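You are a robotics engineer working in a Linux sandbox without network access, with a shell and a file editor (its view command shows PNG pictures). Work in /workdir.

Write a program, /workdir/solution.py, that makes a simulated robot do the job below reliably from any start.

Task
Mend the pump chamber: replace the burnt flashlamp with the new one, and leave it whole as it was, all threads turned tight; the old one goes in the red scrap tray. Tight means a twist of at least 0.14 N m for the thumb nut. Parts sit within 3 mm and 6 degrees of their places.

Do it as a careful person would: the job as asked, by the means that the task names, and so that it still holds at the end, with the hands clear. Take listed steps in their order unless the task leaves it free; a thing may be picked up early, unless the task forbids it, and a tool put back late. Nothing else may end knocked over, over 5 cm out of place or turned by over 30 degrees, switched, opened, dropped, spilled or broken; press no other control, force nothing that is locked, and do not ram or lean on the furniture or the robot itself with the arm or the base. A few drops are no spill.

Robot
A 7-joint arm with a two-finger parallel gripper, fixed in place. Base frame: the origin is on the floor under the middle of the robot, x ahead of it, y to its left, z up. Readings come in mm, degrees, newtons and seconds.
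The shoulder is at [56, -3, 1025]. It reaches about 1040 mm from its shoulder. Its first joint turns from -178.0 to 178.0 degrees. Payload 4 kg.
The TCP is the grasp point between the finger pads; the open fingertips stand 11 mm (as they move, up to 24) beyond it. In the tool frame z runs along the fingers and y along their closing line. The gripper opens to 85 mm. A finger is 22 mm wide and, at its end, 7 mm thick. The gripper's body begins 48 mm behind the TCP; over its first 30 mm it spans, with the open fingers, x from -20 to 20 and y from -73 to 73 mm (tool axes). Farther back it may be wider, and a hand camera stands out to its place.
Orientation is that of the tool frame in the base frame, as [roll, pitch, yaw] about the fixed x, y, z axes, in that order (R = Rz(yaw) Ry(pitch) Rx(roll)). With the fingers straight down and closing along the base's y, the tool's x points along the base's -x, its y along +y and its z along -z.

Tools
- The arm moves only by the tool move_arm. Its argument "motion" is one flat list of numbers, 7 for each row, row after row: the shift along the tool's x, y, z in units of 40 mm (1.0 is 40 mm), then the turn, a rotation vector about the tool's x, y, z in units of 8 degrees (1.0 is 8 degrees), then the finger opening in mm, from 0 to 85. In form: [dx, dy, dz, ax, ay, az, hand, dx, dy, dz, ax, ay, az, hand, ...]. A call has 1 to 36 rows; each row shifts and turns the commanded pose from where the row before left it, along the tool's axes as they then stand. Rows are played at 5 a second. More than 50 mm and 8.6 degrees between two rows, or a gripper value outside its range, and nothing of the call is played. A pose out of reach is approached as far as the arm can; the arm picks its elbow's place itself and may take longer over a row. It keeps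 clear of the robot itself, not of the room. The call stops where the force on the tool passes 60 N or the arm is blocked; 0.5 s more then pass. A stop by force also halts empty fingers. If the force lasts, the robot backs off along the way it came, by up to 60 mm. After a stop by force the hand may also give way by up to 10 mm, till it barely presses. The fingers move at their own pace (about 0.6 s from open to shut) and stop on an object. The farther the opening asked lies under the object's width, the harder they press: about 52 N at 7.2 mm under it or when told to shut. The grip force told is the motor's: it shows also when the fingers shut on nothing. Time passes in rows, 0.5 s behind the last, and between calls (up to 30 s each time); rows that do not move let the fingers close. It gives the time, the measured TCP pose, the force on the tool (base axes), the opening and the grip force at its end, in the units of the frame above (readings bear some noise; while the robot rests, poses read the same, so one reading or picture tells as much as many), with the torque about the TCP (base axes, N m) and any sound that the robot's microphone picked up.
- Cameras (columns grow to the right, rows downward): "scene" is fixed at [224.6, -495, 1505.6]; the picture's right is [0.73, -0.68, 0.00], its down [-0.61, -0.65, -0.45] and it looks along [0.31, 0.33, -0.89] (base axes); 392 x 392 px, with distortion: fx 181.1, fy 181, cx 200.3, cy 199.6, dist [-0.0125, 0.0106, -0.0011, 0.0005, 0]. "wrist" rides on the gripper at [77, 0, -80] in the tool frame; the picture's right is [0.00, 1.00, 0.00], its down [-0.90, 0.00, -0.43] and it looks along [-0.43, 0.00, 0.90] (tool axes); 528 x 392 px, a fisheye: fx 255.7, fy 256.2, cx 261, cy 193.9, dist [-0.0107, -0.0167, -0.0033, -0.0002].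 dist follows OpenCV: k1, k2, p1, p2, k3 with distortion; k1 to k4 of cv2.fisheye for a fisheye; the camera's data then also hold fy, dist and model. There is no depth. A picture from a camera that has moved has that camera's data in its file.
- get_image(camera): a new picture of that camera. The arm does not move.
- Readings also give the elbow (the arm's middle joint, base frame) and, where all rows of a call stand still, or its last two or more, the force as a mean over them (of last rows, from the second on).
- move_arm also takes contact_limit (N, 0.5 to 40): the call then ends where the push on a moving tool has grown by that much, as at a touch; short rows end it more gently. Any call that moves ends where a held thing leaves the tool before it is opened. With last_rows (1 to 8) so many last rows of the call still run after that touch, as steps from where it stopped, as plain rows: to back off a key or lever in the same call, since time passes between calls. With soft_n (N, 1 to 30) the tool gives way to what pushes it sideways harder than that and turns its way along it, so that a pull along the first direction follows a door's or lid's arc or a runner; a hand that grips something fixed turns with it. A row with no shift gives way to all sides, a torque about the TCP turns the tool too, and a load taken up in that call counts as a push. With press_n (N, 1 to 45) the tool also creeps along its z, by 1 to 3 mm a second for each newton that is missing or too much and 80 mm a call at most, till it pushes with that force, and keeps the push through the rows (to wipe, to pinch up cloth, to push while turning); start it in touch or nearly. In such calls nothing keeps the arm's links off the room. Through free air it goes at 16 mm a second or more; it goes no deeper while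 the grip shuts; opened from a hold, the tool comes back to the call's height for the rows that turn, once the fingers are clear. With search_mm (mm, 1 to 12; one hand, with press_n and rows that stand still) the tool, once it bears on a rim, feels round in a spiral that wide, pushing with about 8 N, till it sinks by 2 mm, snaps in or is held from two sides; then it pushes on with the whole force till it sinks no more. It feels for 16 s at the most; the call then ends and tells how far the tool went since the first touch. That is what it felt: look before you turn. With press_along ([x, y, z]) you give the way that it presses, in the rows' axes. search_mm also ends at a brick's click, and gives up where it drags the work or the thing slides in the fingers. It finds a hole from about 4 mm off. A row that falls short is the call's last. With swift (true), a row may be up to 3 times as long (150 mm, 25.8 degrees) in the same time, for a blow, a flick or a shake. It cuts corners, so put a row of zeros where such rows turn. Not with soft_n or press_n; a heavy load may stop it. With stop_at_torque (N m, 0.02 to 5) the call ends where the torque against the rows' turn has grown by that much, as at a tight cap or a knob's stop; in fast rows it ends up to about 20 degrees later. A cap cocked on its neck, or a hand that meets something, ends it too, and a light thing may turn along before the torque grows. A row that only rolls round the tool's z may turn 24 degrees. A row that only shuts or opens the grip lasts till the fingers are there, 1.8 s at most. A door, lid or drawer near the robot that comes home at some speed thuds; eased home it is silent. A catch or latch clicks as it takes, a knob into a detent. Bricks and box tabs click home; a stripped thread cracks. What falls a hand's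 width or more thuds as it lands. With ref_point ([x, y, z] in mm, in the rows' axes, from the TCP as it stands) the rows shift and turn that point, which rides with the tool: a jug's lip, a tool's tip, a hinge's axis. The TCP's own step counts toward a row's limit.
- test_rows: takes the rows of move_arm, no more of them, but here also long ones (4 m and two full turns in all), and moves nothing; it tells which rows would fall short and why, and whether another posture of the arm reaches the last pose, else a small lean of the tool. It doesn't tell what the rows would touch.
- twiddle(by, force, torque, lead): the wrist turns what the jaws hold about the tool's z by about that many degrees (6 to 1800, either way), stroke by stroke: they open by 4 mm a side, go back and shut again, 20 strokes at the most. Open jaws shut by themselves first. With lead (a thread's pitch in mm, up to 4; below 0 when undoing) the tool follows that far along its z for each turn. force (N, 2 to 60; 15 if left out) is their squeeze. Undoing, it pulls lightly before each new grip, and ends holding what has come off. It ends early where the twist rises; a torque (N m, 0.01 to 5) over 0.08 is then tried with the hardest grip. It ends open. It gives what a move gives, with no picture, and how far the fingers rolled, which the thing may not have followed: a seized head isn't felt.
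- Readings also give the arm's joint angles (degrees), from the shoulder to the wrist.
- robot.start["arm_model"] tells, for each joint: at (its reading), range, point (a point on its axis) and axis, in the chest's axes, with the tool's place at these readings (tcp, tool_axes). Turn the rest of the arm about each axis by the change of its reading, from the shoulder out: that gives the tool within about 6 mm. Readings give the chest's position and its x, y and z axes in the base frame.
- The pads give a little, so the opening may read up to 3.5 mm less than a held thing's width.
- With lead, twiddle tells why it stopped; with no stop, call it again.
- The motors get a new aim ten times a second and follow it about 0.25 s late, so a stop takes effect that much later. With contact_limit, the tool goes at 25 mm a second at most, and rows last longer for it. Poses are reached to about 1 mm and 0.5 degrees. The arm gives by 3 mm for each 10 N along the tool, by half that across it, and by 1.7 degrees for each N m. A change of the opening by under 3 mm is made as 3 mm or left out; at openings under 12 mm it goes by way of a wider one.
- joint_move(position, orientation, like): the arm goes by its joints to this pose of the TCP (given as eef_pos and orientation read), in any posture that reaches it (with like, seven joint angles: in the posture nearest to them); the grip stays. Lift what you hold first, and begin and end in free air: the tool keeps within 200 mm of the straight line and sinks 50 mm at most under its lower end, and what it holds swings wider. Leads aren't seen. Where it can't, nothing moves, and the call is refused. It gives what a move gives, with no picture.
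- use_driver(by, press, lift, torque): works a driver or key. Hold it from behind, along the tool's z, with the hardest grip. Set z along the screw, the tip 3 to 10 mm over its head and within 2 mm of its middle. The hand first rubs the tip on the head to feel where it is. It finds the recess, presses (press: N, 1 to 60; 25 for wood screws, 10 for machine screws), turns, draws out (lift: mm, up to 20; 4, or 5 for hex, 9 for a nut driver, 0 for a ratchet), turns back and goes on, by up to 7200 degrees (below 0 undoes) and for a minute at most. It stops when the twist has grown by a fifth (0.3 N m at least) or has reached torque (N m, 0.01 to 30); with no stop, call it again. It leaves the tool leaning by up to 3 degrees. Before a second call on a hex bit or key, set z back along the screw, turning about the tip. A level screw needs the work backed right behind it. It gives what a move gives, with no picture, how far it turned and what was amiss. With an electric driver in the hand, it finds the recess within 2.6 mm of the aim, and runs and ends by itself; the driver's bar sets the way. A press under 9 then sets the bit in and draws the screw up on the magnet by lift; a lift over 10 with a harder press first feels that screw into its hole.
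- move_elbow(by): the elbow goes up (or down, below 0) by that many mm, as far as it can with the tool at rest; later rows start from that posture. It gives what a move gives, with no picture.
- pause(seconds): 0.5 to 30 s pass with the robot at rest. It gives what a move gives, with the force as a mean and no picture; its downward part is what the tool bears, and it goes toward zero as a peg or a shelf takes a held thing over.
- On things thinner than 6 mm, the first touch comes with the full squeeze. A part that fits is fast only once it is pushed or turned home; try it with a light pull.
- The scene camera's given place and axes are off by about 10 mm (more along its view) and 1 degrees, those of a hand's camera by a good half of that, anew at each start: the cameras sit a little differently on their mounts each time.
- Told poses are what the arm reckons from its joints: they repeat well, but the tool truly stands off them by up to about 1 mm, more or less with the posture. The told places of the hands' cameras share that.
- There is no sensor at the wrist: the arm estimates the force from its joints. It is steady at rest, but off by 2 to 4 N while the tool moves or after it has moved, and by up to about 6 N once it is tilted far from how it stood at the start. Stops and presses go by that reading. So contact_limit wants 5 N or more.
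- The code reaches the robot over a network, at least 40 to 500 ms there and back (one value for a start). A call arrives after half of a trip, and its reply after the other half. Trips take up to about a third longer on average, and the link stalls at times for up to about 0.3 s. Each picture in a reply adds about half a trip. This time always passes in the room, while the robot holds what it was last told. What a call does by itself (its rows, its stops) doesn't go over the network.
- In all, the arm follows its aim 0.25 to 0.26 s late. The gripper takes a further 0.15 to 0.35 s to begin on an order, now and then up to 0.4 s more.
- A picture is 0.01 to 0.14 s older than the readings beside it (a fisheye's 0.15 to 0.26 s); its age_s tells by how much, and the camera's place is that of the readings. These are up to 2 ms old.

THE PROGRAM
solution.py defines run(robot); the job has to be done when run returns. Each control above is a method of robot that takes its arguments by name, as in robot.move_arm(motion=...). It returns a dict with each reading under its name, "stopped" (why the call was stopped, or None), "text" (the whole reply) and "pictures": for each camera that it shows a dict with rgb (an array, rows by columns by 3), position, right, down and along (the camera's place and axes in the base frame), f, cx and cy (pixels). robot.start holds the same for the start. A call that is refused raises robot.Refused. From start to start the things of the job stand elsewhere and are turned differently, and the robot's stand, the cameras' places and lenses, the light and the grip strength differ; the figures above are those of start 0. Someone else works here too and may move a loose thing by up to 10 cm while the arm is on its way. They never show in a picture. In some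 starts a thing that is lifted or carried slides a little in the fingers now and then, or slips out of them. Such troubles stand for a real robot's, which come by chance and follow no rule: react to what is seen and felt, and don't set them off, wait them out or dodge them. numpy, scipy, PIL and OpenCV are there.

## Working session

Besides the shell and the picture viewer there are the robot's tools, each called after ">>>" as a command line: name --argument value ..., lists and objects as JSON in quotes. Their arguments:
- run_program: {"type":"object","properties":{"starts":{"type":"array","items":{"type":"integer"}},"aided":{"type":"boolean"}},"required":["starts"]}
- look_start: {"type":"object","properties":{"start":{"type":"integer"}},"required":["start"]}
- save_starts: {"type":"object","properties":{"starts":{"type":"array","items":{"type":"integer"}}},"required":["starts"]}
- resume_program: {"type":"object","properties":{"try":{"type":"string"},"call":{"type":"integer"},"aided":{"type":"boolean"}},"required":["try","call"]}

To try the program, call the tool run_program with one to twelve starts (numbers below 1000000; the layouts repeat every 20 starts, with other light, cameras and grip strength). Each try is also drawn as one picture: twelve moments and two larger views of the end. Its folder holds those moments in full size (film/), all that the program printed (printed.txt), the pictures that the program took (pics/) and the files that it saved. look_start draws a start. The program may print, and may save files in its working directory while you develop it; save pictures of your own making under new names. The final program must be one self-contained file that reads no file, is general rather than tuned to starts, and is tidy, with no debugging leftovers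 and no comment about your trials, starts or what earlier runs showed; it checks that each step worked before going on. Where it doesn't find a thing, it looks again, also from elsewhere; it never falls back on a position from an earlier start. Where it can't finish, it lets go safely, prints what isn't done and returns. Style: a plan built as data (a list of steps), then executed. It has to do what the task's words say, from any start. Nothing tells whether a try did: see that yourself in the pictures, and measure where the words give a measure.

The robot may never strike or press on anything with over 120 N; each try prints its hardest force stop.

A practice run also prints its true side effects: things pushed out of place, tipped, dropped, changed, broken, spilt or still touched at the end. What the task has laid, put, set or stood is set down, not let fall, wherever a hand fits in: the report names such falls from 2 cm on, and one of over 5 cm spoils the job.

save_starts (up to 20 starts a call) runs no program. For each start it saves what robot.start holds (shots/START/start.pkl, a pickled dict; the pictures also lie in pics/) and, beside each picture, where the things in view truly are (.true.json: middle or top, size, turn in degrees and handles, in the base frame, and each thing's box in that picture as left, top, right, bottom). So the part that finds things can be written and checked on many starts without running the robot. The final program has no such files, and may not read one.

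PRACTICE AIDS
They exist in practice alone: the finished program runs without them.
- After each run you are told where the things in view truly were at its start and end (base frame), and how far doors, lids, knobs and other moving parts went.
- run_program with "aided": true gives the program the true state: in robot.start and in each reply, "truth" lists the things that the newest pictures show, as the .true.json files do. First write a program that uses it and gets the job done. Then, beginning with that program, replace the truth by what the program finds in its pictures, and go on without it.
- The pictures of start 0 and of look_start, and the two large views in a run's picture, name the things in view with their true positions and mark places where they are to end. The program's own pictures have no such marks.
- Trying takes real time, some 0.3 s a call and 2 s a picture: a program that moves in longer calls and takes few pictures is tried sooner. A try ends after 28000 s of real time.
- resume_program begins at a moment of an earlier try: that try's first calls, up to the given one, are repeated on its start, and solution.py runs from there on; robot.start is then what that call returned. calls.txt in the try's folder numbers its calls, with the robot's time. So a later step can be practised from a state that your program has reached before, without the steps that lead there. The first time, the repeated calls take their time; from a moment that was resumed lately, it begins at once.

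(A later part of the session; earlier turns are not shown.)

```bash
cd /workdir; sed -n 420,820p dev/job.py
```

```text
    walls = np.array([points + side * (half - 2) * across for side in (1, -1)])
    walled = np.any([solid.holds(walls) for solid in kind.fallen or kind.solids], 0)
    if kind.hollow:
        walled &= ~kind.hollow.holds(walls)
    return points[walled.all(0)]


def gives_hold(kind, tool, axis):
    """How many square mm of a part's walls the pads have in a tool pose; none if the hand itself would hit it."""
    size = np.array(kind.size)
    hand = hand_points(size[axis] + 16)
    if (np.abs(tool.place(hand[hand[:, 2] <= -14])) < size / 2).all(1).any():
        return 0
    x, _, z = tool.local(walled_points(kind, axis)).T
    return 2 * np.sum((np.abs(x) < 10) & (z > -13) & (z < fingertip(size[axis]) - 2))


@functools.lru_cache
def square_grasps(kind):
    """The ways to hold a part squarely across two of its faces, with the fingertips at its middle."""
    size, grasps = np.array(kind.size), []
    holds = (0, size[0] / 2 - 20, 20 - size[0] / 2) if size[0] > 60 else (0,)
    for axis, side, angle, hold in itertools.product(np.flatnonzero(size < 60), (1, -1), range(0, 360, 15), holds):
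        across, width = side * np.eye(3)[axis], size[axis]
        toward = turn(angle * across) @ np.roll(across, 1)
        middle = np.array([hold, 0, kind.waist]) * (across == 0)
        tool = Pose(middle - fingertip(width) * toward, np.column_stack([np.cross(across, toward), across, toward]))
        area = gives_hold(kind, tool, axis)
        if area >= 30:
            grasps.append(Grasp(tool, width, width + 16, width - 12, depth=46, risk=40 / area))
    return grasps


def best_slide(part, room, blocks, chamber, cell=4, cells=30):
    """The tool pose on top of a part and the shifts that slide it well away from all else, if that gains room."""
    shifts = lattice([(-cell * cells, cell * cells)] * 2 + [(0, 0)], cell)[:, :, 0] @ chamber.R.T
    places, start = Pose(part.pose.p + shifts, part.pose.R), (cells, cells)
    gap = least_gap([body_block(part.kind, places)], blocks)
    outward = (chamber.local(places.p)[..., :2] - np.max(BENCH, 1) + 25).max(-1)
    passable = (gap > min(gap[start], 2) - 1) & (outward < max(outward[start], 0) + 1)
    height = body_block(part.kind, part.pose).high - part.pose.p[2] + fingertip(0)
    best, most = None, 4
    for roll in (90, 180, 270, 0):
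        tool = Pose(places.p + height * UP, hand_axes(chamber.yaw + roll))
        crowding = np.where(passable & comes_easily(tool), room.crowding(tool, 0), np.inf)
        toll = np.where(crowding < Room.BLOCKED, 0.3 + crowding / 10 + 0.3 * (gap < 3), np.inf)
        cost = np.where(shifts.any(-1), np.inf, toll)
        for _ in range(cells):
            cost = np.minimum(cost, ndimage.minimum_filter(cost, 3) + toll)
        gain = np.minimum(gap, 36) - gap[start] - cost - np.linalg.norm(shifts, axis=-1) / 50
        if gain.max() > most:
            way = [np.unravel_index(gain.argmax(), gain.shape)]
            while way[0] != start:
                around = itertools.product(*[(i, max(i - 1, 0), min(i + 1, 2 * cells)) for i in way[0]])
                way.insert(0, min(around, key=cost.__getitem__))
            best, most = (Pose(tool.p[start], tool.R), np.diff([shifts[at] for at in way], axis=0)), gain.max()
    return best


class Righting:
    """The cheapest series of grasps and places on the bench by which a part comes to stand upright and free."""

    def __init__(self, part, room, blocks, chamber):
        kind, grasps = part.kind, square_grasps(part.kind)
        self.part, self.room, self.ways = part, room, []    # each way to lie, with all the spots that are free for it
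        spots = lattice([np.add(span, (25, -25)) for span in BENCH] + [(0, 0)], 17)[::2].reshape(-1, 3)
        spots = chamber.place(spots)
        for yaw, quarter in itertools.product((0, 30, 60), QUARTER_TURNS):
            lying = kind.laid_flat(Pose(chamber.p, yawed(chamber.yaw + yaw) @ quarter), room.floor)
            way = Pose(np.c_[spots[:, :2], np.full(len(spots), lying.p[2])], lying.R)
            body = chamber.local(way.p[:, None] + body_points(kind) @ way.R.T)[..., :2]
            on_bench = (np.abs(body - np.mean(BENCH, 1)) < np.ptp(BENCH, axis=1) / 2 + 5).all((1, 2))
            free = on_bench & (least_gap([body_block(kind, way)], blocks) > 14)
            self.ways += [Pose(way.p[free], way.R)] * int(free.any())
        self.places = [Pose(position, way.R) for way in self.ways for position in way.p]
        efforts = np.array([self.efforts(grasp) for grasp in grasps])
        from_above = [grasp.pose.R[2, 2] < -0.99 and abs(grasp.pose.R[1, 1]) > 0.99 and abs(grasp.pose.p[0]) < 1
                      for grasp in grasps]
        self.to_go = np.where([place.tilt < 1 for place in self.places], efforts[from_above].min(0), np.inf)
        for _ in range(4):
            self.after_grasp = (efforts + self.to_go).min(1)
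            self.to_go = np.minimum(self.to_go, (efforts + self.after_grasp[:, None]).min(0))

    def effort(self, grasp, pose):
        """How hard a grasp is to take or give up with the part in a pose (or in each of many places)."""
        tool = Pose(pose.p + pose.R @ grasp.pose.p, pose.R @ grasp.pose.R)
        camera_rise, slant, downward = tool.R[2] * [1, 1, -1]
        lever = np.linalg.norm((pose.R @ grasp.pose.place([0, 0, fingertip(grasp.width)]))[:2])
        if downward < -0.01 or camera_rise < -0.6 or abs(slant) > 0.72 or lever > 32:
            return np.full(tool.p.shape[:-1], np.inf)
        effort = 2 - downward + 2 * abs(slant) + lever / 60 + grasp.risk + self.room.crowding(tool, grasp.opening)
        return np.where(comes_easily(tool), effort, np.inf)

    def efforts(self, grasp):
        return np.concatenate([self.effort(grasp, way) for way in self.ways])

    def first_grasp(self):
        """The grasp to begin with; the fingers open less wide if room is short."""
        part = self.part
        cost, grasp = min(((self.effort(grasp, part.pose) + part.doubt(grasp, part.pose) + after, grasp)
                           for wide, after in zip(square_grasps(part.kind), self.after_grasp)
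                           for grasp in (wide, replace(wide, opening=wide.width + 8, risk=wide.risk + 0.8))),
                          key=lambda option: option[0])
        if np.isinf(cost):
            raise Trouble(f"the {part.name} lies where the hand cannot take it")
        return grasp

    def place_for(self, grasp):
        """Where and how to set down the part that is held by a grasp."""
        cost = self.efforts(grasp) + self.to_go
        cost += [np.linalg.norm(place.p - self.part.pose.p) / 500 for place in self.places]
        if np.isinf(cost.min()):
            raise Trouble(f"there is no room to turn the {self.part.name} over")
        return self.places[cost.argmin()]


# ------------------------------------------------------------------------------------------------------- the job


class Job:
    def __init__(self, robot):
        self.arm = Arm(robot)
        self.parts = {name: Part(name, kind) for name, (kind, _) in PARTS.items()}
        self.chamber = self.tray = self.bench = None
        self.held = self.grasp = None       # the part in the fingers, and how it was taken
        self.in_hand = None                 # its pose in the tool's axes
        self.bad_spots = []
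        self.rng = np.random.default_rng(0)

    # Getting about

    def raised_clear(self, way, points, relief):
        """The poses of a move, raised so that some points that ride with the tool pass over a relief."""
        straight = np.array([pose.p[2] for pose in way])
        needed = straight - [relief.headroom(pose.place(points)) for pose in way] + TRAVEL_GAP
        kept = [0, -1] if self.held else slice(None)
        needed[kept] = np.maximum(needed, straight)[kept]
        rows_apart = np.abs(np.subtract.outer(range(len(way)), range(len(way))))
        heights = (needed - 25 * np.maximum(rows_apart - 1, 0)).max(1)
        return [within_reach(pose.raised(rise)) for pose, rise in zip(way, heights - straight)]

    def way_to(self, goal):
        """The poses of a move over all that stands between. A load goes the lowest way, so that it cannot fall far."""
        if not self.held:
            return self.raised_clear(self.arm.line_to(goal, 35), np.vstack([hand_points(85), hand_points(20)]),
                                     self.relief(15, None, TRAVEL_HEIGHT - TRAVEL_GAP))
        load, relief = self.in_hand.place(body_points(self.held.kind)), self.relief(15, self.held, self.held.kind.carry)
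        ends = self.chamber.local([self.arm.tool.p, goal.p])
        detours = [()] + [self.chamber.place(ends * [1, 0, 1] + [0, lane, 0]) for lane in LANES]
        ways = [self.raised_clear(self.arm.line_to(goal, 15, via), np.vstack([hand_points(self.grasp.opening), load]),
                                  relief) for via in detours]
        return min(ways, key=lambda way: sum(1600 + (pose.place(load)[:, 2].min() - self.bench) ** 2 for pose in way))

    def unwind(self):
        """Lifts the hand high and takes it to a plain posture, for when a joint has come near its end."""
        roll, *_ = roll_and_lean(self.arm.tool, 0)
        high = within_reach(Pose([*self.arm.tool.p[:2], self.bench + 280], hand_axes(roll)))
        self.arm.follow(self.arm.line_to(high, 20))
        if self.arm.tool.p[2] > self.bench + 200:
            self.arm.swing_to((SHOULDER + yawed(bearing(high.p)) @ [480, 0, high.p[2] - SHOULDER[2]]).tolist())

    def cross_to(self, goal):
        """Brings the tool over a pose, as low as the way there allows."""
        for tries in range(4):
            if tries == 2 or self.arm.twisted and not self.held:
                self.unwind()
            way = self.way_to(goal)
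            if not self.arm.is_at(way[0]):
                self.arm.follow(self.arm.line_to(way[0], 15 if self.held else 35))
            if self.arm.is_at(way[0]):
                self.arm.follow([self.arm.tool] + way[1:])
                if self.arm.is_at(way[-1]):
                    return
        raise Trouble("a place is out of reach")

    def travel(self, goal, opening=None):
        """Takes the empty hand up, across and down to a pose; the fingers are set before the way down."""
        tool = self.arm.tool
        if np.linalg.norm((goal.p - tool.p)[:2]) > 15 or np.linalg.norm(tool.step_to(goal)[3:]) > 10:
            self.cross_to(goal)
        if opening is not None and opening != self.arm.opening:
            self.arm.set_fingers(opening)
        if not self.arm.is_at(goal):
            self.arm.go(goal)

    def tool_for(self, pose, height=0):
        """The tool pose that puts the held part so far over a pose."""
        return (pose @ self.in_hand.inverse()).raised(height)

    # Looking

    def look_from(self, tool):
        """Takes a picture from a tool pose, or from as much higher as there is room."""
        room = self.relief(25, self.held).headroom(within_reach(tool).place(hand_points(85)))
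        tool = within_reach(tool.raised(max(20 - room, 0)))
        if self.held:
            self.cross_to(tool)
        else:
            self.travel(tool, 85)
        return self.arm.look()

    def view_from_above(self, place, height):
        distance = np.clip(np.hypot(*(place - SHOULDER)[:2]) - 60, 250, None)
        position = SHOULDER * [1, 1, 0] + yawed(bearing(place)) @ [distance, 0, self.bench + height]
        return self.look_from(Pose(position, hand_axes(180 + bearing(place), SURVEY_LEAN)))

    def survey(self, centre, radius):
        """Yields pictures of the bench round a place, each from another side."""
        for side in ((0.4, 0, 0), (-0.4, 0, 0), (0, 0.5, 0), (0, -0.5, 0), (-0.9, 0, 0), (0.9, 0, 0)):
            yield self.view_from_above(centre + radius * self.chamber.R @ side, 130 + 0.4 * radius)

    def views_round(self, place):
        """Close pictures of a place from four sides."""
        rolls = [bearing(place) + roll for roll in (45, 135, 225, 315)]
        position = np.array([*place[:2], max(self.bench + 136, place[2] + 80)])
        return [self.look_from(Pose(position - 35 * yawed(roll)[:, 0], hand_axes(roll))) for roll in rolls]

    def settled(self, part, pose):
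        """A seen pose, made exact if the part lies about flat on the bench, in the tray, in its seat or at its home."""
        level = self.bench + TRAY_FLOOR * self.over_tray(pose.p)
        for place in (part.seat, part.home):
            if place and np.linalg.norm(place.p - pose.p) < 12:
                level = place.p[2] - part.kind.size[2] / 2
        flat = part.kind.laid_flat(pose, level)
        step = pose.step_to(flat)
        return flat if np.linalg.norm(step[:3]) < 3.5 and np.linalg.norm(step[3:]) < 6 else pose

    def over_tray(self, points):
        return (np.abs(self.tray.local(points)[..., :2]) < np.array(TRAY.size[:2]) / 2).all()

    def gone_from(self, shot, part):
        """How much of a part's top a shot should show, yet shows in another colour."""
        points = part.pose.place(0.8 * body_points(part.kind, 5))
        top = points[points[:, 2] > part.pose.p[2]]
        rays = top[:, None] + np.linspace(0.02, 0.6, 40)[:, None] * (shot.camera.p - top)[:, None]
        in_view = shot.shows(top) & (self.relief(0, part).headroom(rays) > 0)
        return np.mean(in_view & (part.kind.colour(shot.sample(shot.project(top)[None]))[0] < 0.3))

    def take_stock(self, shots, part):
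        """Follows the parts that were set aside near one, as they may have been pushed or moved since."""
        for other in self.parts.values():
            near = np.linalg.norm(other.pose.p - part.pose.p) < 120 + other.kind.size[0] / 2
            if near and not (other is part or other.kind in LAMPS or other.in_chamber):
                pose, share = fit(shots, other.solids, other.pose, other.kind.level_sigma(other.pose, 5, 5))
                if share > SEEN:
                    other.pose = self.settled(other, pose)
                elif share < 0.3 and np.mean([self.gone_from(shot, other) for shot in shots]) > 0.17:
                    other.lost = True

    def find_level(self, kind, centre, radius, levels, loose=False):
        """Seeks a lamp or the tray round centre from more and more sides. A loose one may lie aslant."""
        length, width, height = kind.size
        sigma, shots = kind.sigma(8, 8, 8, 6, 6, 8) if loose else kind.sigma(8, 8, 0.5, 0, 0, 8), []
        for shot in self.survey(centre, radius):
            shots = shots[-1:] + [shot]
            if len(shots) > 1:
                guesses = seek(shots, (length, width, height / 5), kind.colour, centre, radius, levels)
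                fits = [fit(shots, kind.solids, guess, sigma) for guess in guesses]
                pose, share = max(fits, key=lambda found: found[1], default=(None, 0))
                if share > SEEN + 0.05:
                    return pose
        return None

    def guesses(self, part, shots, centre, radius):
        """Rough poses round centre at which the shots show a part's colour where no other part accounts for it."""
        kind, span = part.kind, radius + np.linalg.norm(part.kind.size) / 2
        grid = lattice([centre[0] + [-span, span], centre[1] + [-span, span],
                        (self.bench, self.bench + max(130, kind.size[0] + 15))],
                       np.clip(span / 35, 2, min(kind.size) / 4.5))
        filled = carve(shots, kind.colour, grid)
        for other in self.parts.values():
            if other is not part and other.kind not in LAMPS:
                filled[(np.abs(other.pose.local(grid)) < np.array(other.kind.size) / 2 + 3).all(-1)] = 0
        return tumble(grid, filled, kind.fallen or kind.solids, self.rng)

    def identify(self, part, shots, place):
        """The pose, any way up, in which close shots show a part near a place; None if they show it in none."""
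        kind, solids, size = part.kind, part.kind.fallen or part.kind.solids, np.array(part.kind.size)
        corners, tried, found = np.vstack([solid.points for solid in solids]), [], []

        def weigh(guess):
            if not any(kind.alike(guess, other) for other in tried):
                tried.append(guess)
                pose, share = fit(shots, solids, guess, kind.sigma(4, 4, 4, 10, 10, 10))
                sunk = pose.place(corners)[:, 2].min() < self.bench - 2.5
                found.append((evidence(shots, solids, pose) * (0.3 if sunk else 0.9), share, pose))
                flat = kind.laid_flat(pose, self.bench)
                pose, share = fit(shots, solids, flat, kind.level_sigma(flat, 4, 8), (6, 3, 1.5))
                found.append((evidence(shots, solids, pose), share, pose))

        for guess in [part.pose] + self.guesses(part, shots, place, 20):
            if len(tried) < 9:
                weigh(guess)
        best = max(found, key=lambda entry: entry[0])[2]
        for quarter in QUARTER_TURNS:
            if np.abs(np.abs(quarter) @ size - size).max() < 15:
                weigh(Pose(best.p, best.R @ quarter))
        score, share, pose = max(found, key=lambda entry: entry[0])
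        others = [other for other in self.parts.values() if other is not part and other.kind is kind]
        mistaken = any(np.linalg.norm(pose.p - other.pose.p) < 12 for other in others)
        return pose if share > SEEN and score > 50 and not mistaken else None

    def find_loose(self, part):
        """Seeks a part that may have fallen over, first where it was and then all over the bench."""
        centre = part.pose.p
        near = self.views_round(centre)
        self.take_stock(near, part)
        for radius in (100, 300):
            shots, places = near if radius < 200 else list(itertools.islice(self.survey(centre, radius), 4)), []
            for guess in self.guesses(part, shots, centre, radius):
                if len(places) < 3 and all(np.linalg.norm(guess.p - p) > 15 + max(part.kind.size) / 2 for p in places):
                    places.append(guess.p)
                    close = near if np.linalg.norm((guess.p - centre)[:2]) < 30 else self.views_round(guess.p)
                    pose = self.identify(part, close, guess.p)
                    if pose:
                        return pose
        return None

    def search(self, part):
        """Finds a part anew that is not where or as it was."""
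        kind = part.kind
        if kind in LAMPS:
            heights = np.arange(self.bench + kind.size[2] / 2, part.seat.p[2] + kind.entry + 8, 10)
            pose = (self.find_level(kind, part.pose.p, 140, heights, loose=True)
                    or self.find_level(kind, part.pose.p, 300, heights, loose=True))
        else:
            pose = self.find_loose(part)
        if not pose:
            raise Trouble(f"the {part.name} is nowhere to be seen")
        if kind.round_about == 2:
            across = pose.local(pose.p + (np.cross(UP, pose.R[:, 2]) if 10 < pose.tilt < 170 else part.seat.R[:, 1]))
            pose = pose.nudged([0, 0, 0, 0, 0, np.degrees(np.arctan2(-across[0], across[1]))])
        elif pose.R[:, 0] @ part.seat.R[:, 0] < 0:
            pose = pose.nudged([0, 0, 0, 0, 0, 180])
        part.pose, part.lost = self.settled(part, pose), False

    def confirm(self, part, reaches=(8, 4, 2, 1.5), neighbours=False):
        """Takes a picture, tells whether the part is about where it is thought to be, and refines that place.

        Less of it has to show if it was doubted before and then found again.
        """
        shots = [self.arm.look()]
        pose, share = fit(shots, part.solids, part.pose, part.kind.level_sigma(part.pose, 4, 3), reaches)
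        there = share > SEEN - 0.06 * len(part.misses[:3]) and np.linalg.norm(pose.p - part.pose.p) < 10
        if there:
            part.pose = pose
        if neighbours:
            self.take_stock(shots, part)
        return there and not any(other.lost for other in self.parts.values())

    def check_load(self):
        """Makes sure that the part is still held, and follows it if it has slid in the fingers."""
        kind = self.held.kind
        if self.arm.width < self.grasp.squeeze + 2:
            raise Dropped("it is no longer in the fingers")
        if not self.grasp.plain:
            return
        expected = self.arm.tool @ self.in_hand
        sigma = (1.5, 0.1, 0.4, 0, 0.3, 0) if kind in LAMPS else (1, 0.1, 3, 0, 3, 0)
        pose, share = fit([self.arm.look()], kind.solids, expected, kind.sigma(*sigma), (12, 6, 3, 1.5))
        slide = expected.step_to(pose)
        if share > SEEN and (np.linalg.norm(slide[:3]) > 1.2 or abs(slide[4]) > 2):
            self.in_hand = self.arm.tool.inverse() @ pose

    def is_seated(self, part, slack=2.0):
        """Looks whether a part lies in its seat; if it seems not to, once more from further along."""
        kind, shots = part.kind, []
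        sigma = kind.sigma(1, 1, 1, 0, 0.5, 1) if kind in LAMPS else kind.sigma(0.7, 1, 3, 2, 2, 1)
        for along in (0, 45):
            self.travel(within_reach(part.seat @ Pose([along, 0, kind.grip + 50], DOWN)))
            shots.append(self.arm.look())
            pose, share = fit(shots, kind.solids, part.seat, sigma)
            if share > 0.35 and np.abs(part.seat.local(pose.p)).max() < slack and pose.tilt < 3:
                part.pose = part.seat
                return True
        return False

    # Room

    def obstacles(self, without=None):
        groups = (self.chamber, FIXTURES), (self.tray, TRAY_WALLS), (self.parts["new lamp"].home, LAMP_REST)
        blocks = [Block(pose @ Pose([x, y, 0]), length, width, BENCH_LEVEL, top)
                  for pose, group in groups if pose for x, y, length, width, top in group]
        return blocks + [body_block(part.kind, part.pose) for part in self.parts.values() if part is not without]

    def relief(self, margin, without=None, floor=0):
        return Relief(self.obstacles(without), margin, self.chamber.p, self.bench + floor)

    def room(self, part):
        return Room(self.obstacles(part), self.chamber.p, self.bench)

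    def off_limits(self):
        """Where nothing is to be set down."""
        return self.bad_spots + [body_block(TRAY, self.tray), Block(self.parts["new lamp"].home, 172, 52, -30)]

    def righting(self, part):
        return Righting(part, self.room(part), self.obstacles(part) + self.off_limits(), self.chamber)

    def free_spot(self, part):
        """The nearest place on the bench where a part and the hand round it are well clear of everything, if any."""
        kind, lamp, cover = part.kind, self.parts["new lamp"], self.parts["cover"]
```

```bash
cd /workdir; sed -n 820,1210p dev/job.py; cat dev/probe.py
```

```text
        kind, lamp, cover = part.kind, self.parts["new lamp"], self.parts["cover"]
        length, width, height = kind.size
        (x0, x1), (y0, y1) = BENCH
        x, y = (v.ravel() for v in np.meshgrid(np.arange(x0 + length / 2, x1 - length / 2, 3.0),
                                               np.arange(y1 - width / 2, y0 + width / 2, -3.0)))
        spots = Pose(self.chamber.place(np.c_[x, y, np.full(len(x), BENCH_LEVEL + height / 2)]), self.chamber.R)
        standing = self.obstacles(part)
        wanted = self.off_limits() + hand_blocks(NEW_LAMP, lamp.pose) + hand_blocks(OLD_LAMP, self.tray)
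        room = self.free_spot(cover) if kind is NUT and cover.in_chamber else None
        if room:
            wanted += [body_block(COVER, room), sight_block(COVER, room)] + hand_blocks(COVER, room)
        gap = np.minimum(least_gap(hand_blocks(kind, spots) + [sight_block(kind, spots)], standing),
                         least_gap([body_block(kind, spots)], standing + wanted) - 5)
        stretch = overreach(Pose(spots.p + [0, 0, kind.grip + 50], DOWN))
        if kind is COVER:
            cost = np.hypot(0.3 * x, y1 - y)
        else:
            along = -170 if kind is NUT else self.chamber.local(part.seat.p)[0]
            cost = np.hypot(0.8 * (x - along), y) + 2 * np.maximum(np.maximum(x - x1, y - y1) + 45, 0)
        cost += 10 * np.maximum(12 - gap, 0) + np.maximum(stretch + 80, 0) + 1e5 * ((gap < 2) | (stretch > 0))
        return Pose(spots.p[cost.argmin()], spots.R) if cost.min() < 1e5 else None

    # Picking up

    def ways_round(self, kind, pose):
        """A lamp's pose turned, the least first, so that the hand over it is within reach and the range of its roll."""
        if not 20 < (pose.yaw - bearing(pose.p)) % 360 <= 200:
            pose = pose.nudged([0, 0, 0, 0, 0, 180])
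        leaned = [pose.nudged([0, 0, 0, lean, 0, 0]) for lean in sorted(range(-30, 31, 2), key=abs)]
        return [way for way in leaned if overreach((way @ kind.plain_grasp().pose).raised(45)) < 0] or [pose]

    def choose_grasp(self, part):
        """The plain grasp if the part stands upright with room for the hand, else the first of those that right it."""
        kind, room = part.kind, self.room(part)

        def cost(pose, grasp):
            return room.crowding(pose @ grasp.pose, grasp.opening) + grasp.risk + part.doubt(grasp, pose)

        if kind in LAMPS:
            ways = self.ways_round(kind, part.pose)
            grasps = [replace(kind.plain_grasp(along=along), opening=opening)
                      for along in (0, 18, -18, 36, -36) for opening in (kind.opening, 19)]
            part.pose, grasp = (ways[0], grasps[0]) if part.in_chamber else min(
                itertools.product(ways, grasps), key=lambda option: cost(*option) + option[0].tilt / 15)
            return grasp
        if part.in_chamber:
            return kind.plain_grasp()
        for angle in (0, 45, -45, 90, 135, 180) if kind is NUT else (0, 180):
            in_range = 15 < (part.pose.yaw + angle - bearing(part.pose.p)) % 360 < 345
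            if part.pose.tilt < 4 and in_range and cost(part.pose, kind.plain_grasp(angle)) < Room.BLOCKED:
                if kind is NUT:
                    part.pose, angle = part.pose.nudged([0, 0, 0, 0, 0, angle]), 0
                return kind.plain_grasp(angle)
        return self.righting(part).first_grasp()

    def slide_free(self, part):
        """Slides a part along the bench under the shut fingertips. Tells whether there was more room to be had."""
        lying = body_block(part.kind, part.pose).low < self.bench + 3
        slide = lying and best_slide(part, self.room(part), self.obstacles(part), self.chamber)
        if not slide:
            return False
        tool, shifts = slide
        self.travel(tool.raised(25), 0)
        part.lost = True
        if self.arm.sink(self.arm.tool.p[2] - fingertip(0) - self.bench - 4, 6):
            self.arm.drag(shifts, 8)
        self.arm.go(Pose([*self.arm.tool.p[:2], tool.p[2] + 25], tool.R), step=10)
        return True

    def approach(self, part, grasp):
        """Brings the open fingers round a part, looking at it on the way. Tells whether it is between them."""
        def backed_off(distance):
            return part.pose @ grasp.pose @ Pose([0, 0, -distance])

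        self.travel(within_reach(backed_off(grasp.depth + 35)), grasp.opening)
        if not self.confirm(part, neighbours=not part.misses):
            return False
        if not self.arm.go(backed_off(grasp.depth), step=5, contact_limit=9) and self.confirm(part):
            self.arm.go(backed_off(0), step=5, contact_limit=9)
            if self.confirm(part, (5, 2, 1.5)) and np.linalg.norm(self.arm.tool.p - backed_off(0).p) < 3:
                return True
        self.arm.go(self.arm.tool @ Pose([0, 0, -grasp.depth]), step=10)
        return False

    def unscrew(self, part):
        force = 30
        for _ in range(8):
            stopped, _ = self.arm.twiddle(by=-1800, force=force, lead=-THREAD_PITCH)
            if "come off" in stopped:
                self.arm.opening = part.kind.squeeze
                return
            if stopped:
                force = 60
        raise Trouble(f"the {part.name} does not come off")

    def pick_up(self, part, grasp):
        """Shuts the fingers on the part that is between them, frees it and lifts it a little."""
        kind, in_chamber = part.kind, part.in_chamber
        if not part.handled and part.home:
            part.home = kind.laid_flat(part.pose, part.pose.p[2] - kind.size[2] / 2)
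        elif not part.handled and np.linalg.norm(part.pose.p - part.seat.p) < 3:
            part.seat.p[:2] = part.pose.p[:2]       # the seat as the camera sees it from the gripping pose
        part.handled = True
        if kind is NUT and in_chamber:
            self.unscrew(part)
            in_hand, sigma = grasp.pose.inverse(), (1, 0.5, 3, 0, 0, 0)
        else:
            self.arm.set_fingers(grasp.squeeze)
            in_hand = (self.arm.tool.inverse() @ part.pose).squared_to(np.array([0.0, 1.0, 0.0]))
            in_hand.p[1], sigma = 0, (1.5, 1, 0.2, 0, 0, 0.1)
        if not max(grasp.width - 4, grasp.squeeze + 2) < self.arm.width < grasp.width + 2.5:
            part.lost, part.misses = True, (*part.misses, self.arm.tool)
            self.arm.set_fingers(grasp.opening)
            self.arm.go(self.arm.tool @ Pose([0, 0, -grasp.depth]), step=10)
            raise Trouble(f"the fingers did not close on the {part.name}")
        if grasp.plain:
            tool = self.arm.tool
            pose, share = fit([self.arm.look()], kind.solids, tool @ in_hand, kind.sigma(*sigma), (6, 3, 2, 1.5))
            in_hand = tool.inverse() @ pose if share > SEEN else in_hand
        self.held, self.grasp, self.in_hand, part.misses = part, grasp, in_hand, ()
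        self.arm.go(self.arm.tool.raised(10 + in_chamber * kind.entry), step=6)

    def reach_for(self, part):
        """One try at taking a part, or else at getting it to where the hand has room round it."""
        for other in self.parts.values():
            if other.lost:
                self.search(other)
        grasp = self.choose_grasp(part)
        aim = part.pose @ grasp.pose
        cramped = self.room(part).crowding(aim, grasp.opening) > Room.CRAMPED or part.pose.tilt < 4 and not grasp.plain
        if cramped and self.slide_free(part):
            return
        if self.approach(part, grasp):
            self.pick_up(part, grasp)
        else:
            part.lost, part.misses = True, (*part.misses, aim)

    def fetch(self, part):
        """Takes a part in the plain grasp, wherever it is and however it lies, unless it is so held already."""
        for _ in range(10):
            if self.held is part and self.grasp.plain:
                return
            if self.held:
                self.set_aside()
            self.reach_for(part)
        raise Trouble(f"the fingers do not get round the {part.name}")

    # Setting down

    def lower_onto(self, pose):
        """Lowers the held part until it bears. Gives how far over the pose that is."""
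        height = self.arm.tool.p[2] - self.tool_for(pose).p[2]
        if not self.arm.sink(height + 10, 6 if self.grasp.plain and self.held.kind is not COVER else 8):
            self.check_load()
            raise Trouble(f"nothing bears the {self.held.name} there")
        return self.arm.tool.p[2] - self.tool_for(pose).p[2]

    def let_go(self, opening=None):
        """Opens the fingers and draws them back off the part."""
        self.held.pose, self.held = self.arm.tool @ self.in_hand, None
        self.arm.set_fingers(opening or self.grasp.opening)
        self.arm.go(self.arm.tool @ Pose([0, 0, -self.grasp.depth - 4]), step=10)

    def set_down(self, pose, opening=None):
        """Sets the held part down on a level place, unless something is in the way there."""
        part = self.held
        self.cross_to(self.tool_for(pose))
        self.check_load()
        if self.arm.go(self.tool_for(pose, 8), step=5, contact_limit=8) or self.lower_onto(pose) > 7:
            self.bad_spots.append(body_block(part.kind, pose))
            self.arm.go(self.arm.tool.raised(12), step=6)
            raise Trouble(f"something is in the way of the {part.name}")
        if part.kind in LAMPS and pose.tilt > 3:
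            self.arm.go(self.arm.tool.raised(2))
        self.let_go(opening)
        part.pose = Pose([*part.pose.p[:2], pose.p[2]], part.pose.squared_to(UP).R)

    def set_aside(self):
        """Sets the held part down out of the way; one that had fallen over, a step nearer to standing upright."""
        part = self.held
        if not self.grasp.plain:
            self.set_down(self.righting(part).place_for(replace(self.grasp, pose=self.in_hand.inverse())))
            part.lost = part.pose.p[2] < self.bench + 35    # seen afresh, unless it is too tall to look at from above
            return
        place = self.ways_round(part.kind, part.home)[0] if part.home else self.free_spot(part)
        if not place:
            raise Trouble(f"there is no room for the {part.name}")
        self.set_down(place)
        if not self.confirm(part):
            self.search(part)

    def insert(self, seat):
        """Lowers the held part into a seat; where it bears too early, lifts it and tries a little to the side."""
        part, kind = self.held, self.held.kind
        self.cross_to(self.tool_for(seat, kind.entry + 10))
        for nudge in NUDGES:
            self.check_load()
            aim = seat @ Pose([*(nudge if kind in LAMPS else nudge[::-1]), 0])
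            if not self.arm.go(self.tool_for(aim, kind.gate + 3), step=3, contact_limit=7):
                self.arm.line_up(self.tool_for(aim, kind.gate + 3))
                if self.lower_onto(aim) < (4 if kind is CLIP else 2.8):
                    return
            height = self.arm.tool.p[2] - self.tool_for(seat).p[2]
            self.arm.go(self.arm.tool.raised(max(6, kind.gate + 5 - height)), step=5)
        self.arm.go(self.tool_for(seat, kind.entry + 15), step=6)
        raise Trouble(f"the {part.name} does not go into its seat")

    def press_home(self, part, snaps):
        """Presses on a clip with the shut fingertips until it is heard to snap."""
        over = part.seat @ Pose([0, 0, part.kind.size[2] / 2 + fingertip(0) + 4], DOWN)
        self.arm.set_fingers(0)
        self.arm.go(over, step=5)
        for force in (20, 30, 40, 45):
            self.arm.play([np.zeros(6)] * 10, press_n=force)
            if self.arm.snaps > snaps:
                break
        self.arm.go(over.raised(15), step=5)
        if self.arm.snaps == snaps:
            raise Trouble(f"the {part.name} does not snap in")

    def screw_down(self, part):
        """Turns the held nut until it stands the torque twice over without going on."""
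        part.pose, self.held, refusals = part.seat, None, 0
        for _ in range(10):
            stopped, rolled = self.arm.twiddle(by=1800, force=30, lead=THREAD_PITCH, torque=NUT_TORQUE)
            refusals = refusals + 1 if "torque" in stopped or "too hard" in stopped else 0
            if refusals > 1 and (rolled < 30 or refusals > 2):
                break
        self.arm.set_fingers(part.kind.opening)
        self.arm.go(self.arm.tool.raised(35), step=10)
        if refusals < 2:
            raise Trouble(f"the {part.name} does not come tight")

    # The steps

    def spot_chamber(self):
        """A first, rough pose of the chamber, by the label on its cover."""
        for x, y in ((440, -20), (400, -280), (400, 240), (600, -20), (280, -20)):
            self.arm.swing_to([x, y, 1185])
            shots = [self.arm.look()]
            for guess in seek(shots, (85, 28, 24), YELLOW.mask, shots[0].camera.p, 300, range(880, 1020, 12))[:3]:
                pose, share = fit(shots, COVER.solids, guess, [10, 10, 20, 0, 0, 8], (10, 5, 3, 1.5))
                if share > SEEN:
                    return pose.nudged([0, 0, 0, 0, 0, 180 * (pose.local(SHOULDER)[1] < 0)]), shots
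        raise Trouble("the chamber is nowhere to be seen")

    def measure_chamber(self, _):
        """Finds the chamber, and from views all round it both its pose and the camera's seat on its mount."""
        self.arm.mount[:] = 0
        chamber, shots = self.spot_chamber()
        for position, roll, lean in CALIBRATION_VIEWS + WORKING_VIEWS:
            self.arm.go(within_reach(chamber @ Pose(position, hand_axes(roll, lean))))
            shots.append(self.arm.look())
            chamber, share = fit(shots, SHUT_CHAMBER, chamber, [10, 10, 10, 0, 0, 3], (20, 10, 4, 1.5), calibrate=True)
        chamber, share = fit(shots[1:], SHUT_CHAMBER, chamber, [10, 10, 10, 0, 0, 3], (3, 2, 1.5), calibrate=True)
        if share < 0.6:
            raise Trouble("the views of the chamber do not agree")
        self.chamber, _ = fit(shots[-len(WORKING_VIEWS):], SHUT_CHAMBER, chamber, [1, 1, 0, 0, 0, 0.3], (2, 1.5))
        self.bench = self.chamber.p[2] + BENCH_LEVEL
        for name, (_, seat) in PARTS.items():
            self.parts[name].pose = self.parts[name].seat = self.chamber @ Pose(seat)
        self.parts["new lamp"].seat = self.parts["burnt lamp"].seat

    def find_on_bench(self, kind, levels, name):
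        for centre in ((-190, 70, 0), (190, 70, 0), (-190, -200, 0)):
            pose = self.find_level(kind, self.chamber.place(centre), 300, levels)
            if pose:
                return pose
        raise Trouble(f"the {name} is nowhere to be seen")

    def find_tray(self, _=None):
        self.tray = self.find_on_bench(TRAY, [self.bench + TRAY.size[2] / 2], "scrap tray")

    def find_new_lamp(self, part):
        part.pose = part.home = self.find_on_bench(NEW_LAMP, [self.bench + REST_HEIGHT + 6], part.name)

    def take_off(self, part):
        self.fetch(part)
        self.set_aside()

    def scrap(self, part):
        """Lays a lamp in the tray, wherever that stands by now."""
        self.fetch(part)
        for _ in range(3):
            bed = self.ways_round(part.kind, part.kind.laid_flat(self.tray, self.bench + TRAY_FLOOR))[0]
            self.cross_to(self.tool_for(bed, 35))
            pose, share = fit([self.arm.look()], TRAY.solids, self.tray, [5, 5, 0.5, 0, 0, 3], (12, 6, 3, 1.5))
            if share > 0.3 and np.linalg.norm(pose.p - self.tray.p) < 10:
                break
            self.find_tray()
        self.set_down(bed, opening=19)
        if not self.in_tray(part, self.confirm(part, (12, 6, 3, 1.5))):
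            raise Trouble(f"the {part.name} is not in the tray")

    def in_tray(self, part, just_seen=False):
        if not just_seen:
            self.find_tray()
            self.search(part)
        ends = part.pose.place([[-77, 0, 0], [77, 0, 0]])
        return self.over_tray(ends) and ends[:, 2].max() < self.bench + TRAY.size[2]

    def put_on(self, part):
        """Seats a part and makes it fast. After a failed try it is set aside and gripped afresh."""
        if self.held:
            self.set_aside()
        self.fetch(part)
        snaps = self.arm.snaps
        self.insert(part.seat.raised(THREAD_LENGTH * (part.kind is NUT)))
        if part.kind is NUT:
            self.screw_down(part)
        else:
            self.let_go()
        if part.kind is CLIP and self.is_seated(part, slack=3.5):
            self.press_home(part, snaps)
        elif not self.is_seated(part):
            part.lost = True
            raise Trouble(f"the {part.name} does not lie in its seat")

    def check_scrap(self, part):
        if self.held or not self.in_tray(part):
            self.scrap(part)

    def withdraw(self, _=None):
        self.view_from_above(self.chamber.place([0, 150, 0]), 250)

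    # Carrying out a plan

    def attempt(self, action, part):
        """Does one step, afresh after trouble. Gives the last trouble if it never worked."""
        for _ in range(6):
            try:
                return action(self, part)
            except Trouble as trouble:
                last = trouble
                if isinstance(trouble, Dropped) and self.held:
                    self.held.pose, self.held.lost = self.arm.tool @ self.in_hand, True
                    self.held = None
        return last

    def put_down_here(self, _):
        if self.held:
            self.arm.sink(self.arm.tool.p[2] - self.bench, 8)
            self.let_go()

    def give_up(self):
        """Sets down what is held and gets the hand clear."""
        if self.held:
            self.attempt(lambda job, _: job.held and job.set_aside(), None)
        if self.held:
            self.attempt(Job.put_down_here, None)
        if self.bench:
            self.attempt(Job.withdraw, None)


PLAN = [
    ("measure the chamber", Job.measure_chamber, None),
    ("find the scrap tray", Job.find_tray, None),
    ("find the {}", Job.find_new_lamp, "new lamp"),
    ("unscrew the {}", Job.take_off, "right nut"),
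    ("unscrew the {}", Job.take_off, "left nut"),
    ("lift off the {}", Job.take_off, "cover"),
    ("lift off the {}", Job.take_off, "hood"),
    ("pull off the {}", Job.take_off, "left clip"),
    ("pull off the {}", Job.take_off, "right clip"),
    ("lay the {} in the scrap tray", Job.scrap, "burnt lamp"),
    ("lay the {} in the chamber", Job.put_on, "new lamp"),
    ("snap on the {}", Job.put_on, "right clip"),
    ("snap on the {}", Job.put_on, "left clip"),
    ("put on the {}", Job.put_on, "hood"),
    ("put on the {}", Job.put_on, "cover"),
    ("screw the {} tight", Job.put_on, "left nut"),
    ("screw the {} tight", Job.put_on, "right nut"),
    ("see that the {} is still in the tray", Job.check_scrap, "burnt lamp"),
    ("take the hand away", Job.withdraw, None),
]


def run(robot):
    job = Job(robot)
    for index, (_, action, name) in enumerate(PLAN):
        trouble = job.attempt(action, job.parts.get(name))
        if trouble:
            job.give_up()
            print(f"Stopped, as {trouble}. Not done:", "; ".join(words.format(n) for words, _, n in PLAN[index:]))
            return
    print("The flashlamp is replaced, the chamber is whole and the burnt lamp lies in the scrap tray.")


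# ======== dev instrumentation (never in the final program)
import pickle as _pk, sys as _sys, traceback as _tb
_LOG = open('log.txt', 'w')
def log(*a): print(*a, file=_LOG, flush=True)
def _f(v, n=1): return '[' + ' '.join('%.*f' % (n, x) for x in np.ravel(v)) + ']'
def _who(skip=('call', 'play', 'look', '_call', '_look', '_fit', '<listcomp>', '<lambda>', 'attempt', '_attempt', 'run', '_run', '<module>')):
    f = _sys._getframe(1); out = []
    while f and f.f_code.co_name != 'attempt':
        if f.f_code.co_name not in skip and not f.f_code.co_name.startswith('_'): out.append(f.f_code.co_name)
        f = f.f_back
    return '.'.join(out[::-1][-4:])
_S = {'n': 0, 'step': '', 'job': None, 'seen': set()}
_call0 = Arm.call
def _call(self, control, **kw):
    try: return _call0(self, control, **kw)
    finally:
        r = self.reply
        extra = [l[:160] for l in r['text'].split('\n') if not l.startswith(('clock','eef_pos','orientation','contact_force','torque:','grip_width','grasp_force','joint angles','elbow','chest','joints allow','mean force','stopped'))]
        log('   ', _who(), r['clock'], _f(r['eef_pos']), _f(r['orientation']), 'F', _f(r['contact_force'], 0), 'w', r['grip_width'], r['grasp_force'], (r['stopped'] or '')[:90], extra or '')
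Arm.call = _call
def _look(self):
    rep = dict(self.robot.get_image(camera='wrist')); rep['arm'] = {k: v for k, v in self.reply.items() if k != 'pictures'}
    rep['mount'] = self.mount.copy(); j = _S['job']; _S['n'] += 1
    if j.chamber: rep['chamber'] = (j.chamber.p, j.chamber.R)
    name = '%03d_%s_%s' % (_S['n'], _S['step'], _who().replace('.', '-'))
    _pk.dump(rep, open(name + '.pkl', 'wb')); log('  pic', name)
    for t in rep.get('truth', []):
        st = (t['name'], tuple(t.get('centre', t.get('top'))), t.get('yaw'), t.get('tilt'))
        if st not in _S['seen']: _S['seen'].add(st); log('        truth', st)
    sh = Shot(rep['pictures']['wrist'], self.mount, self.tool, self.width); sh.truth = rep.get('truth', [])
    return sh
Arm.look = _look
_fit0 = fit
def fit(shots, solids, guess, *a, **kw):
    pose, share = _fit0(shots, solids, guess, *a, **kw)
    log('  fit', _who(), 'share %.2f' % share, 'step', _f(guess.step_to(pose)), 'at', _f(pose.p), 'yaw %.1f' % pose.yaw, _f(shots[0].mount, 2) if kw.get('calibrate') else '')
    return pose, share
_lower0 = Job.lower_onto
def _lower(self, pose):
    h = _lower0(self, pose); e = pose.local((self.arm.tool @ self.in_hand).p); e2 = self.held.seat.local((self.arm.tool @ self.in_hand).p)
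    log('  TOUCH', _S['step'], 'h %.1f' % h, 'off aim', _f(e[:2]), 'off seat', _f(e2[:2]) if abs(e2[:2]).max() < 9 else '-'); return h
Job.lower_onto = _lower
_attempt0 = Job.attempt
def _attempt(self, action, part):
    _S['job'] = self; _S['step'] = action.__name__.strip('<>') + ('-' + part.name.replace(' ', '') if part else '')
    log('=== STEP', _S['step'])
    def _act(job, p):
        try: return action(job, p)
        except Trouble as t: log('!!! TROUBLE', _S['step'], t); _S['troubles'] = _S.get('troubles', 0) + 1; raise
    return _attempt0(self, _act, part)
Job.attempt = _attempt
_run0 = run
def run(robot):
    try: _run0(robot); log('END')
    except Exception: log('CRASH', _tb.format_exc()); raise
```

```bash
cd /workdir/dev; cat c4.py; echo ------; cat c2.py; echo -----; cat cases.py; ls /workdir; ls /workdir/tries 2>/dev/null | tail -30
```

```text
from c3 import *
V['damp3-wide']=(lambda r:(1.5/r)**3,[4,4,8,.5,.5,.5],(30,20,10,6,3,1.5),False)
V['damp2-wide']=(lambda r:(1.5/r)**2,[4,4,8,.5,.5,.5],(30,20,10,6,3,1.5),False)
del V['old'],V['damp3']
rng=np.random.default_rng(int(sys.argv[1])); bad={k:[] for k in V}; N=0
for n,ref,g in sequences()[int(sys.argv[1])::2]:
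    if n[:3] not in ('017','020') and n!='015_start106' or n=='020_start170': continue
    if ref is None: ref=(np.zeros(6),Pose([660,90,950],yawed(90)))
    mount=np.zeros(6); sh=shots_of(g[0][0][-1:]+g[0][1][:3],mount)
    for t in range(7):
        start=ref[1].nudged(np.r_[rng.normal(0,9,3),0,0,rng.normal(0,1.5)]); N+=1
        for k,(damp,ms,re_,spot) in V.items():
            mount[:]=0; ch=start; ss=[]
            for i in range(2,5):
                ch,s=fit2(sh[(0 if spot else 1):i],SHUT_CHAMBER,ch,[10,10,10,0,0,3],re_,damp,ms); ss.append(s)
            if ss[-1]<0.65: bad[k].append((n[:3]+n[9:],np.round(ref[1].local(start.p)).tolist(),np.round(ss,2).tolist()))
print(N)
for k in V: print(k,len(bad[k]),bad[k][:3])
------
from c1 import *
import time
def shots_of(fs,mount):
    out=[]
    for f in fs:
        s=load(f); s.mount=mount; out.append(s)
    return out
if __name__=='__main__':
  ims=[]
  for n,ref,g in sequences():
    if ref is None: ref=(np.zeros(6),Pose([660,90,950],yawed(90)))
    for f in g[0][0]:
        sh=shots_of([f],np.zeros(6)); res=[]
        for face,col in (((85,28,24),YELLOW.mask),((216,57,24),COVER.colour)):
            r=[]
            for guess in seek(sh,face,col,sh[0].camera.p,300,range(880,1020,12))[:2]:
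                pose,share=fit(sh,COVER.solids,guess,[10,10,20,0,0,8],(10,5,3,1.5))
                r.append('%4.0f>%3.0f %.2f'%(np.linalg.norm(guess.p-ref[1].p),np.linalg.norm(pose.p-ref[1].p),share))
            res.append('%-28s'%' ;'.join(r))
        print(n[:3]+n[9:].ljust(4),*res,flush=True)
-----
import pickle,glob,re,ast,numpy as np,cv2,sys
import sol
from sol import *
def load(f):
    r=pickle.load(open(f,'rb')); tool=Pose(r['arm']['eef_pos'],Rotation.from_euler('xyz',r['arm']['orientation'],degrees=True).as_matrix())
    sh=Shot(r['pictures']['wrist'], r['mount'], tool, r['arm']['grip_width']); sh.truth=r.get('truth',[]); sh.name=f; sh.chamber=Pose(*r['chamber']) if 'chamber' in r else None
    return sh
def cases(pat='015'):
    for d in sorted(glob.glob(f'/workdir/runs/{pat}_*')):
        for l in open(d+'/log.txt'):
            if l.startswith('LIES'):
                name=l[5:l.index('{')].strip(); t=ast.literal_eval(l[l.index('{'):l.index('}')+1]); n=name.replace(' ','')
                fr=np.array([float(v) for v in l[l.rindex('[')+1:-2].split()])
                wide=sorted(glob.glob(f'{d}/*_wide-{n}_take_off-view_from_above.pkl'))[:4]; close=sorted(glob.glob(f'{d}/*_close-{n}_take_off.pkl'))[:4]
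                if len(close)==4: yield d[-3:],name,t,fr,wide,close
def tile(ims,cols,out='/workdir/m.png'):
    h=max(m.shape[0] for m in ims); w=max(m.shape[1] for m in ims); rows=-(-len(ims)//cols)
    W=np.zeros((h*rows,w*cols,3),np.uint8)
    for i,m in enumerate(ims): W[i//cols*h:i//cols*h+m.shape[0], i%cols*w:i%cols*w+m.shape[1]]=m
    cv2.imwrite(out,W)
def patch(sh,centre,mm,size=130,img=None,pts=None):
    c=sh.project(np.array(centre,float)); r=mm*255/np.linalg.norm(sh.camera.p-centre); k=size/(2*r)
    M=np.array([[k,0,size/2-k*c[0]],[0,k,size/2-k*c[1]]])
    im=cv2.warpAffine(np.clip(sh.rgb[:,:,::-1] if img is None else img,0,255).astype(np.uint8),M,(size,size),flags=cv2.INTER_CUBIC)
    for p,col in (pts or []): cv2.circle(im,tuple(np.round(M@[*p,1]).astype(int).tolist()),0,col,-1)
    return im
all_scene.png
all_wrist.png
dev
m.png
m2.png
m_clip.png
m_cover.png
m_hood.png
m_nut.png
pics
runs
shots
solution.py
start0
```

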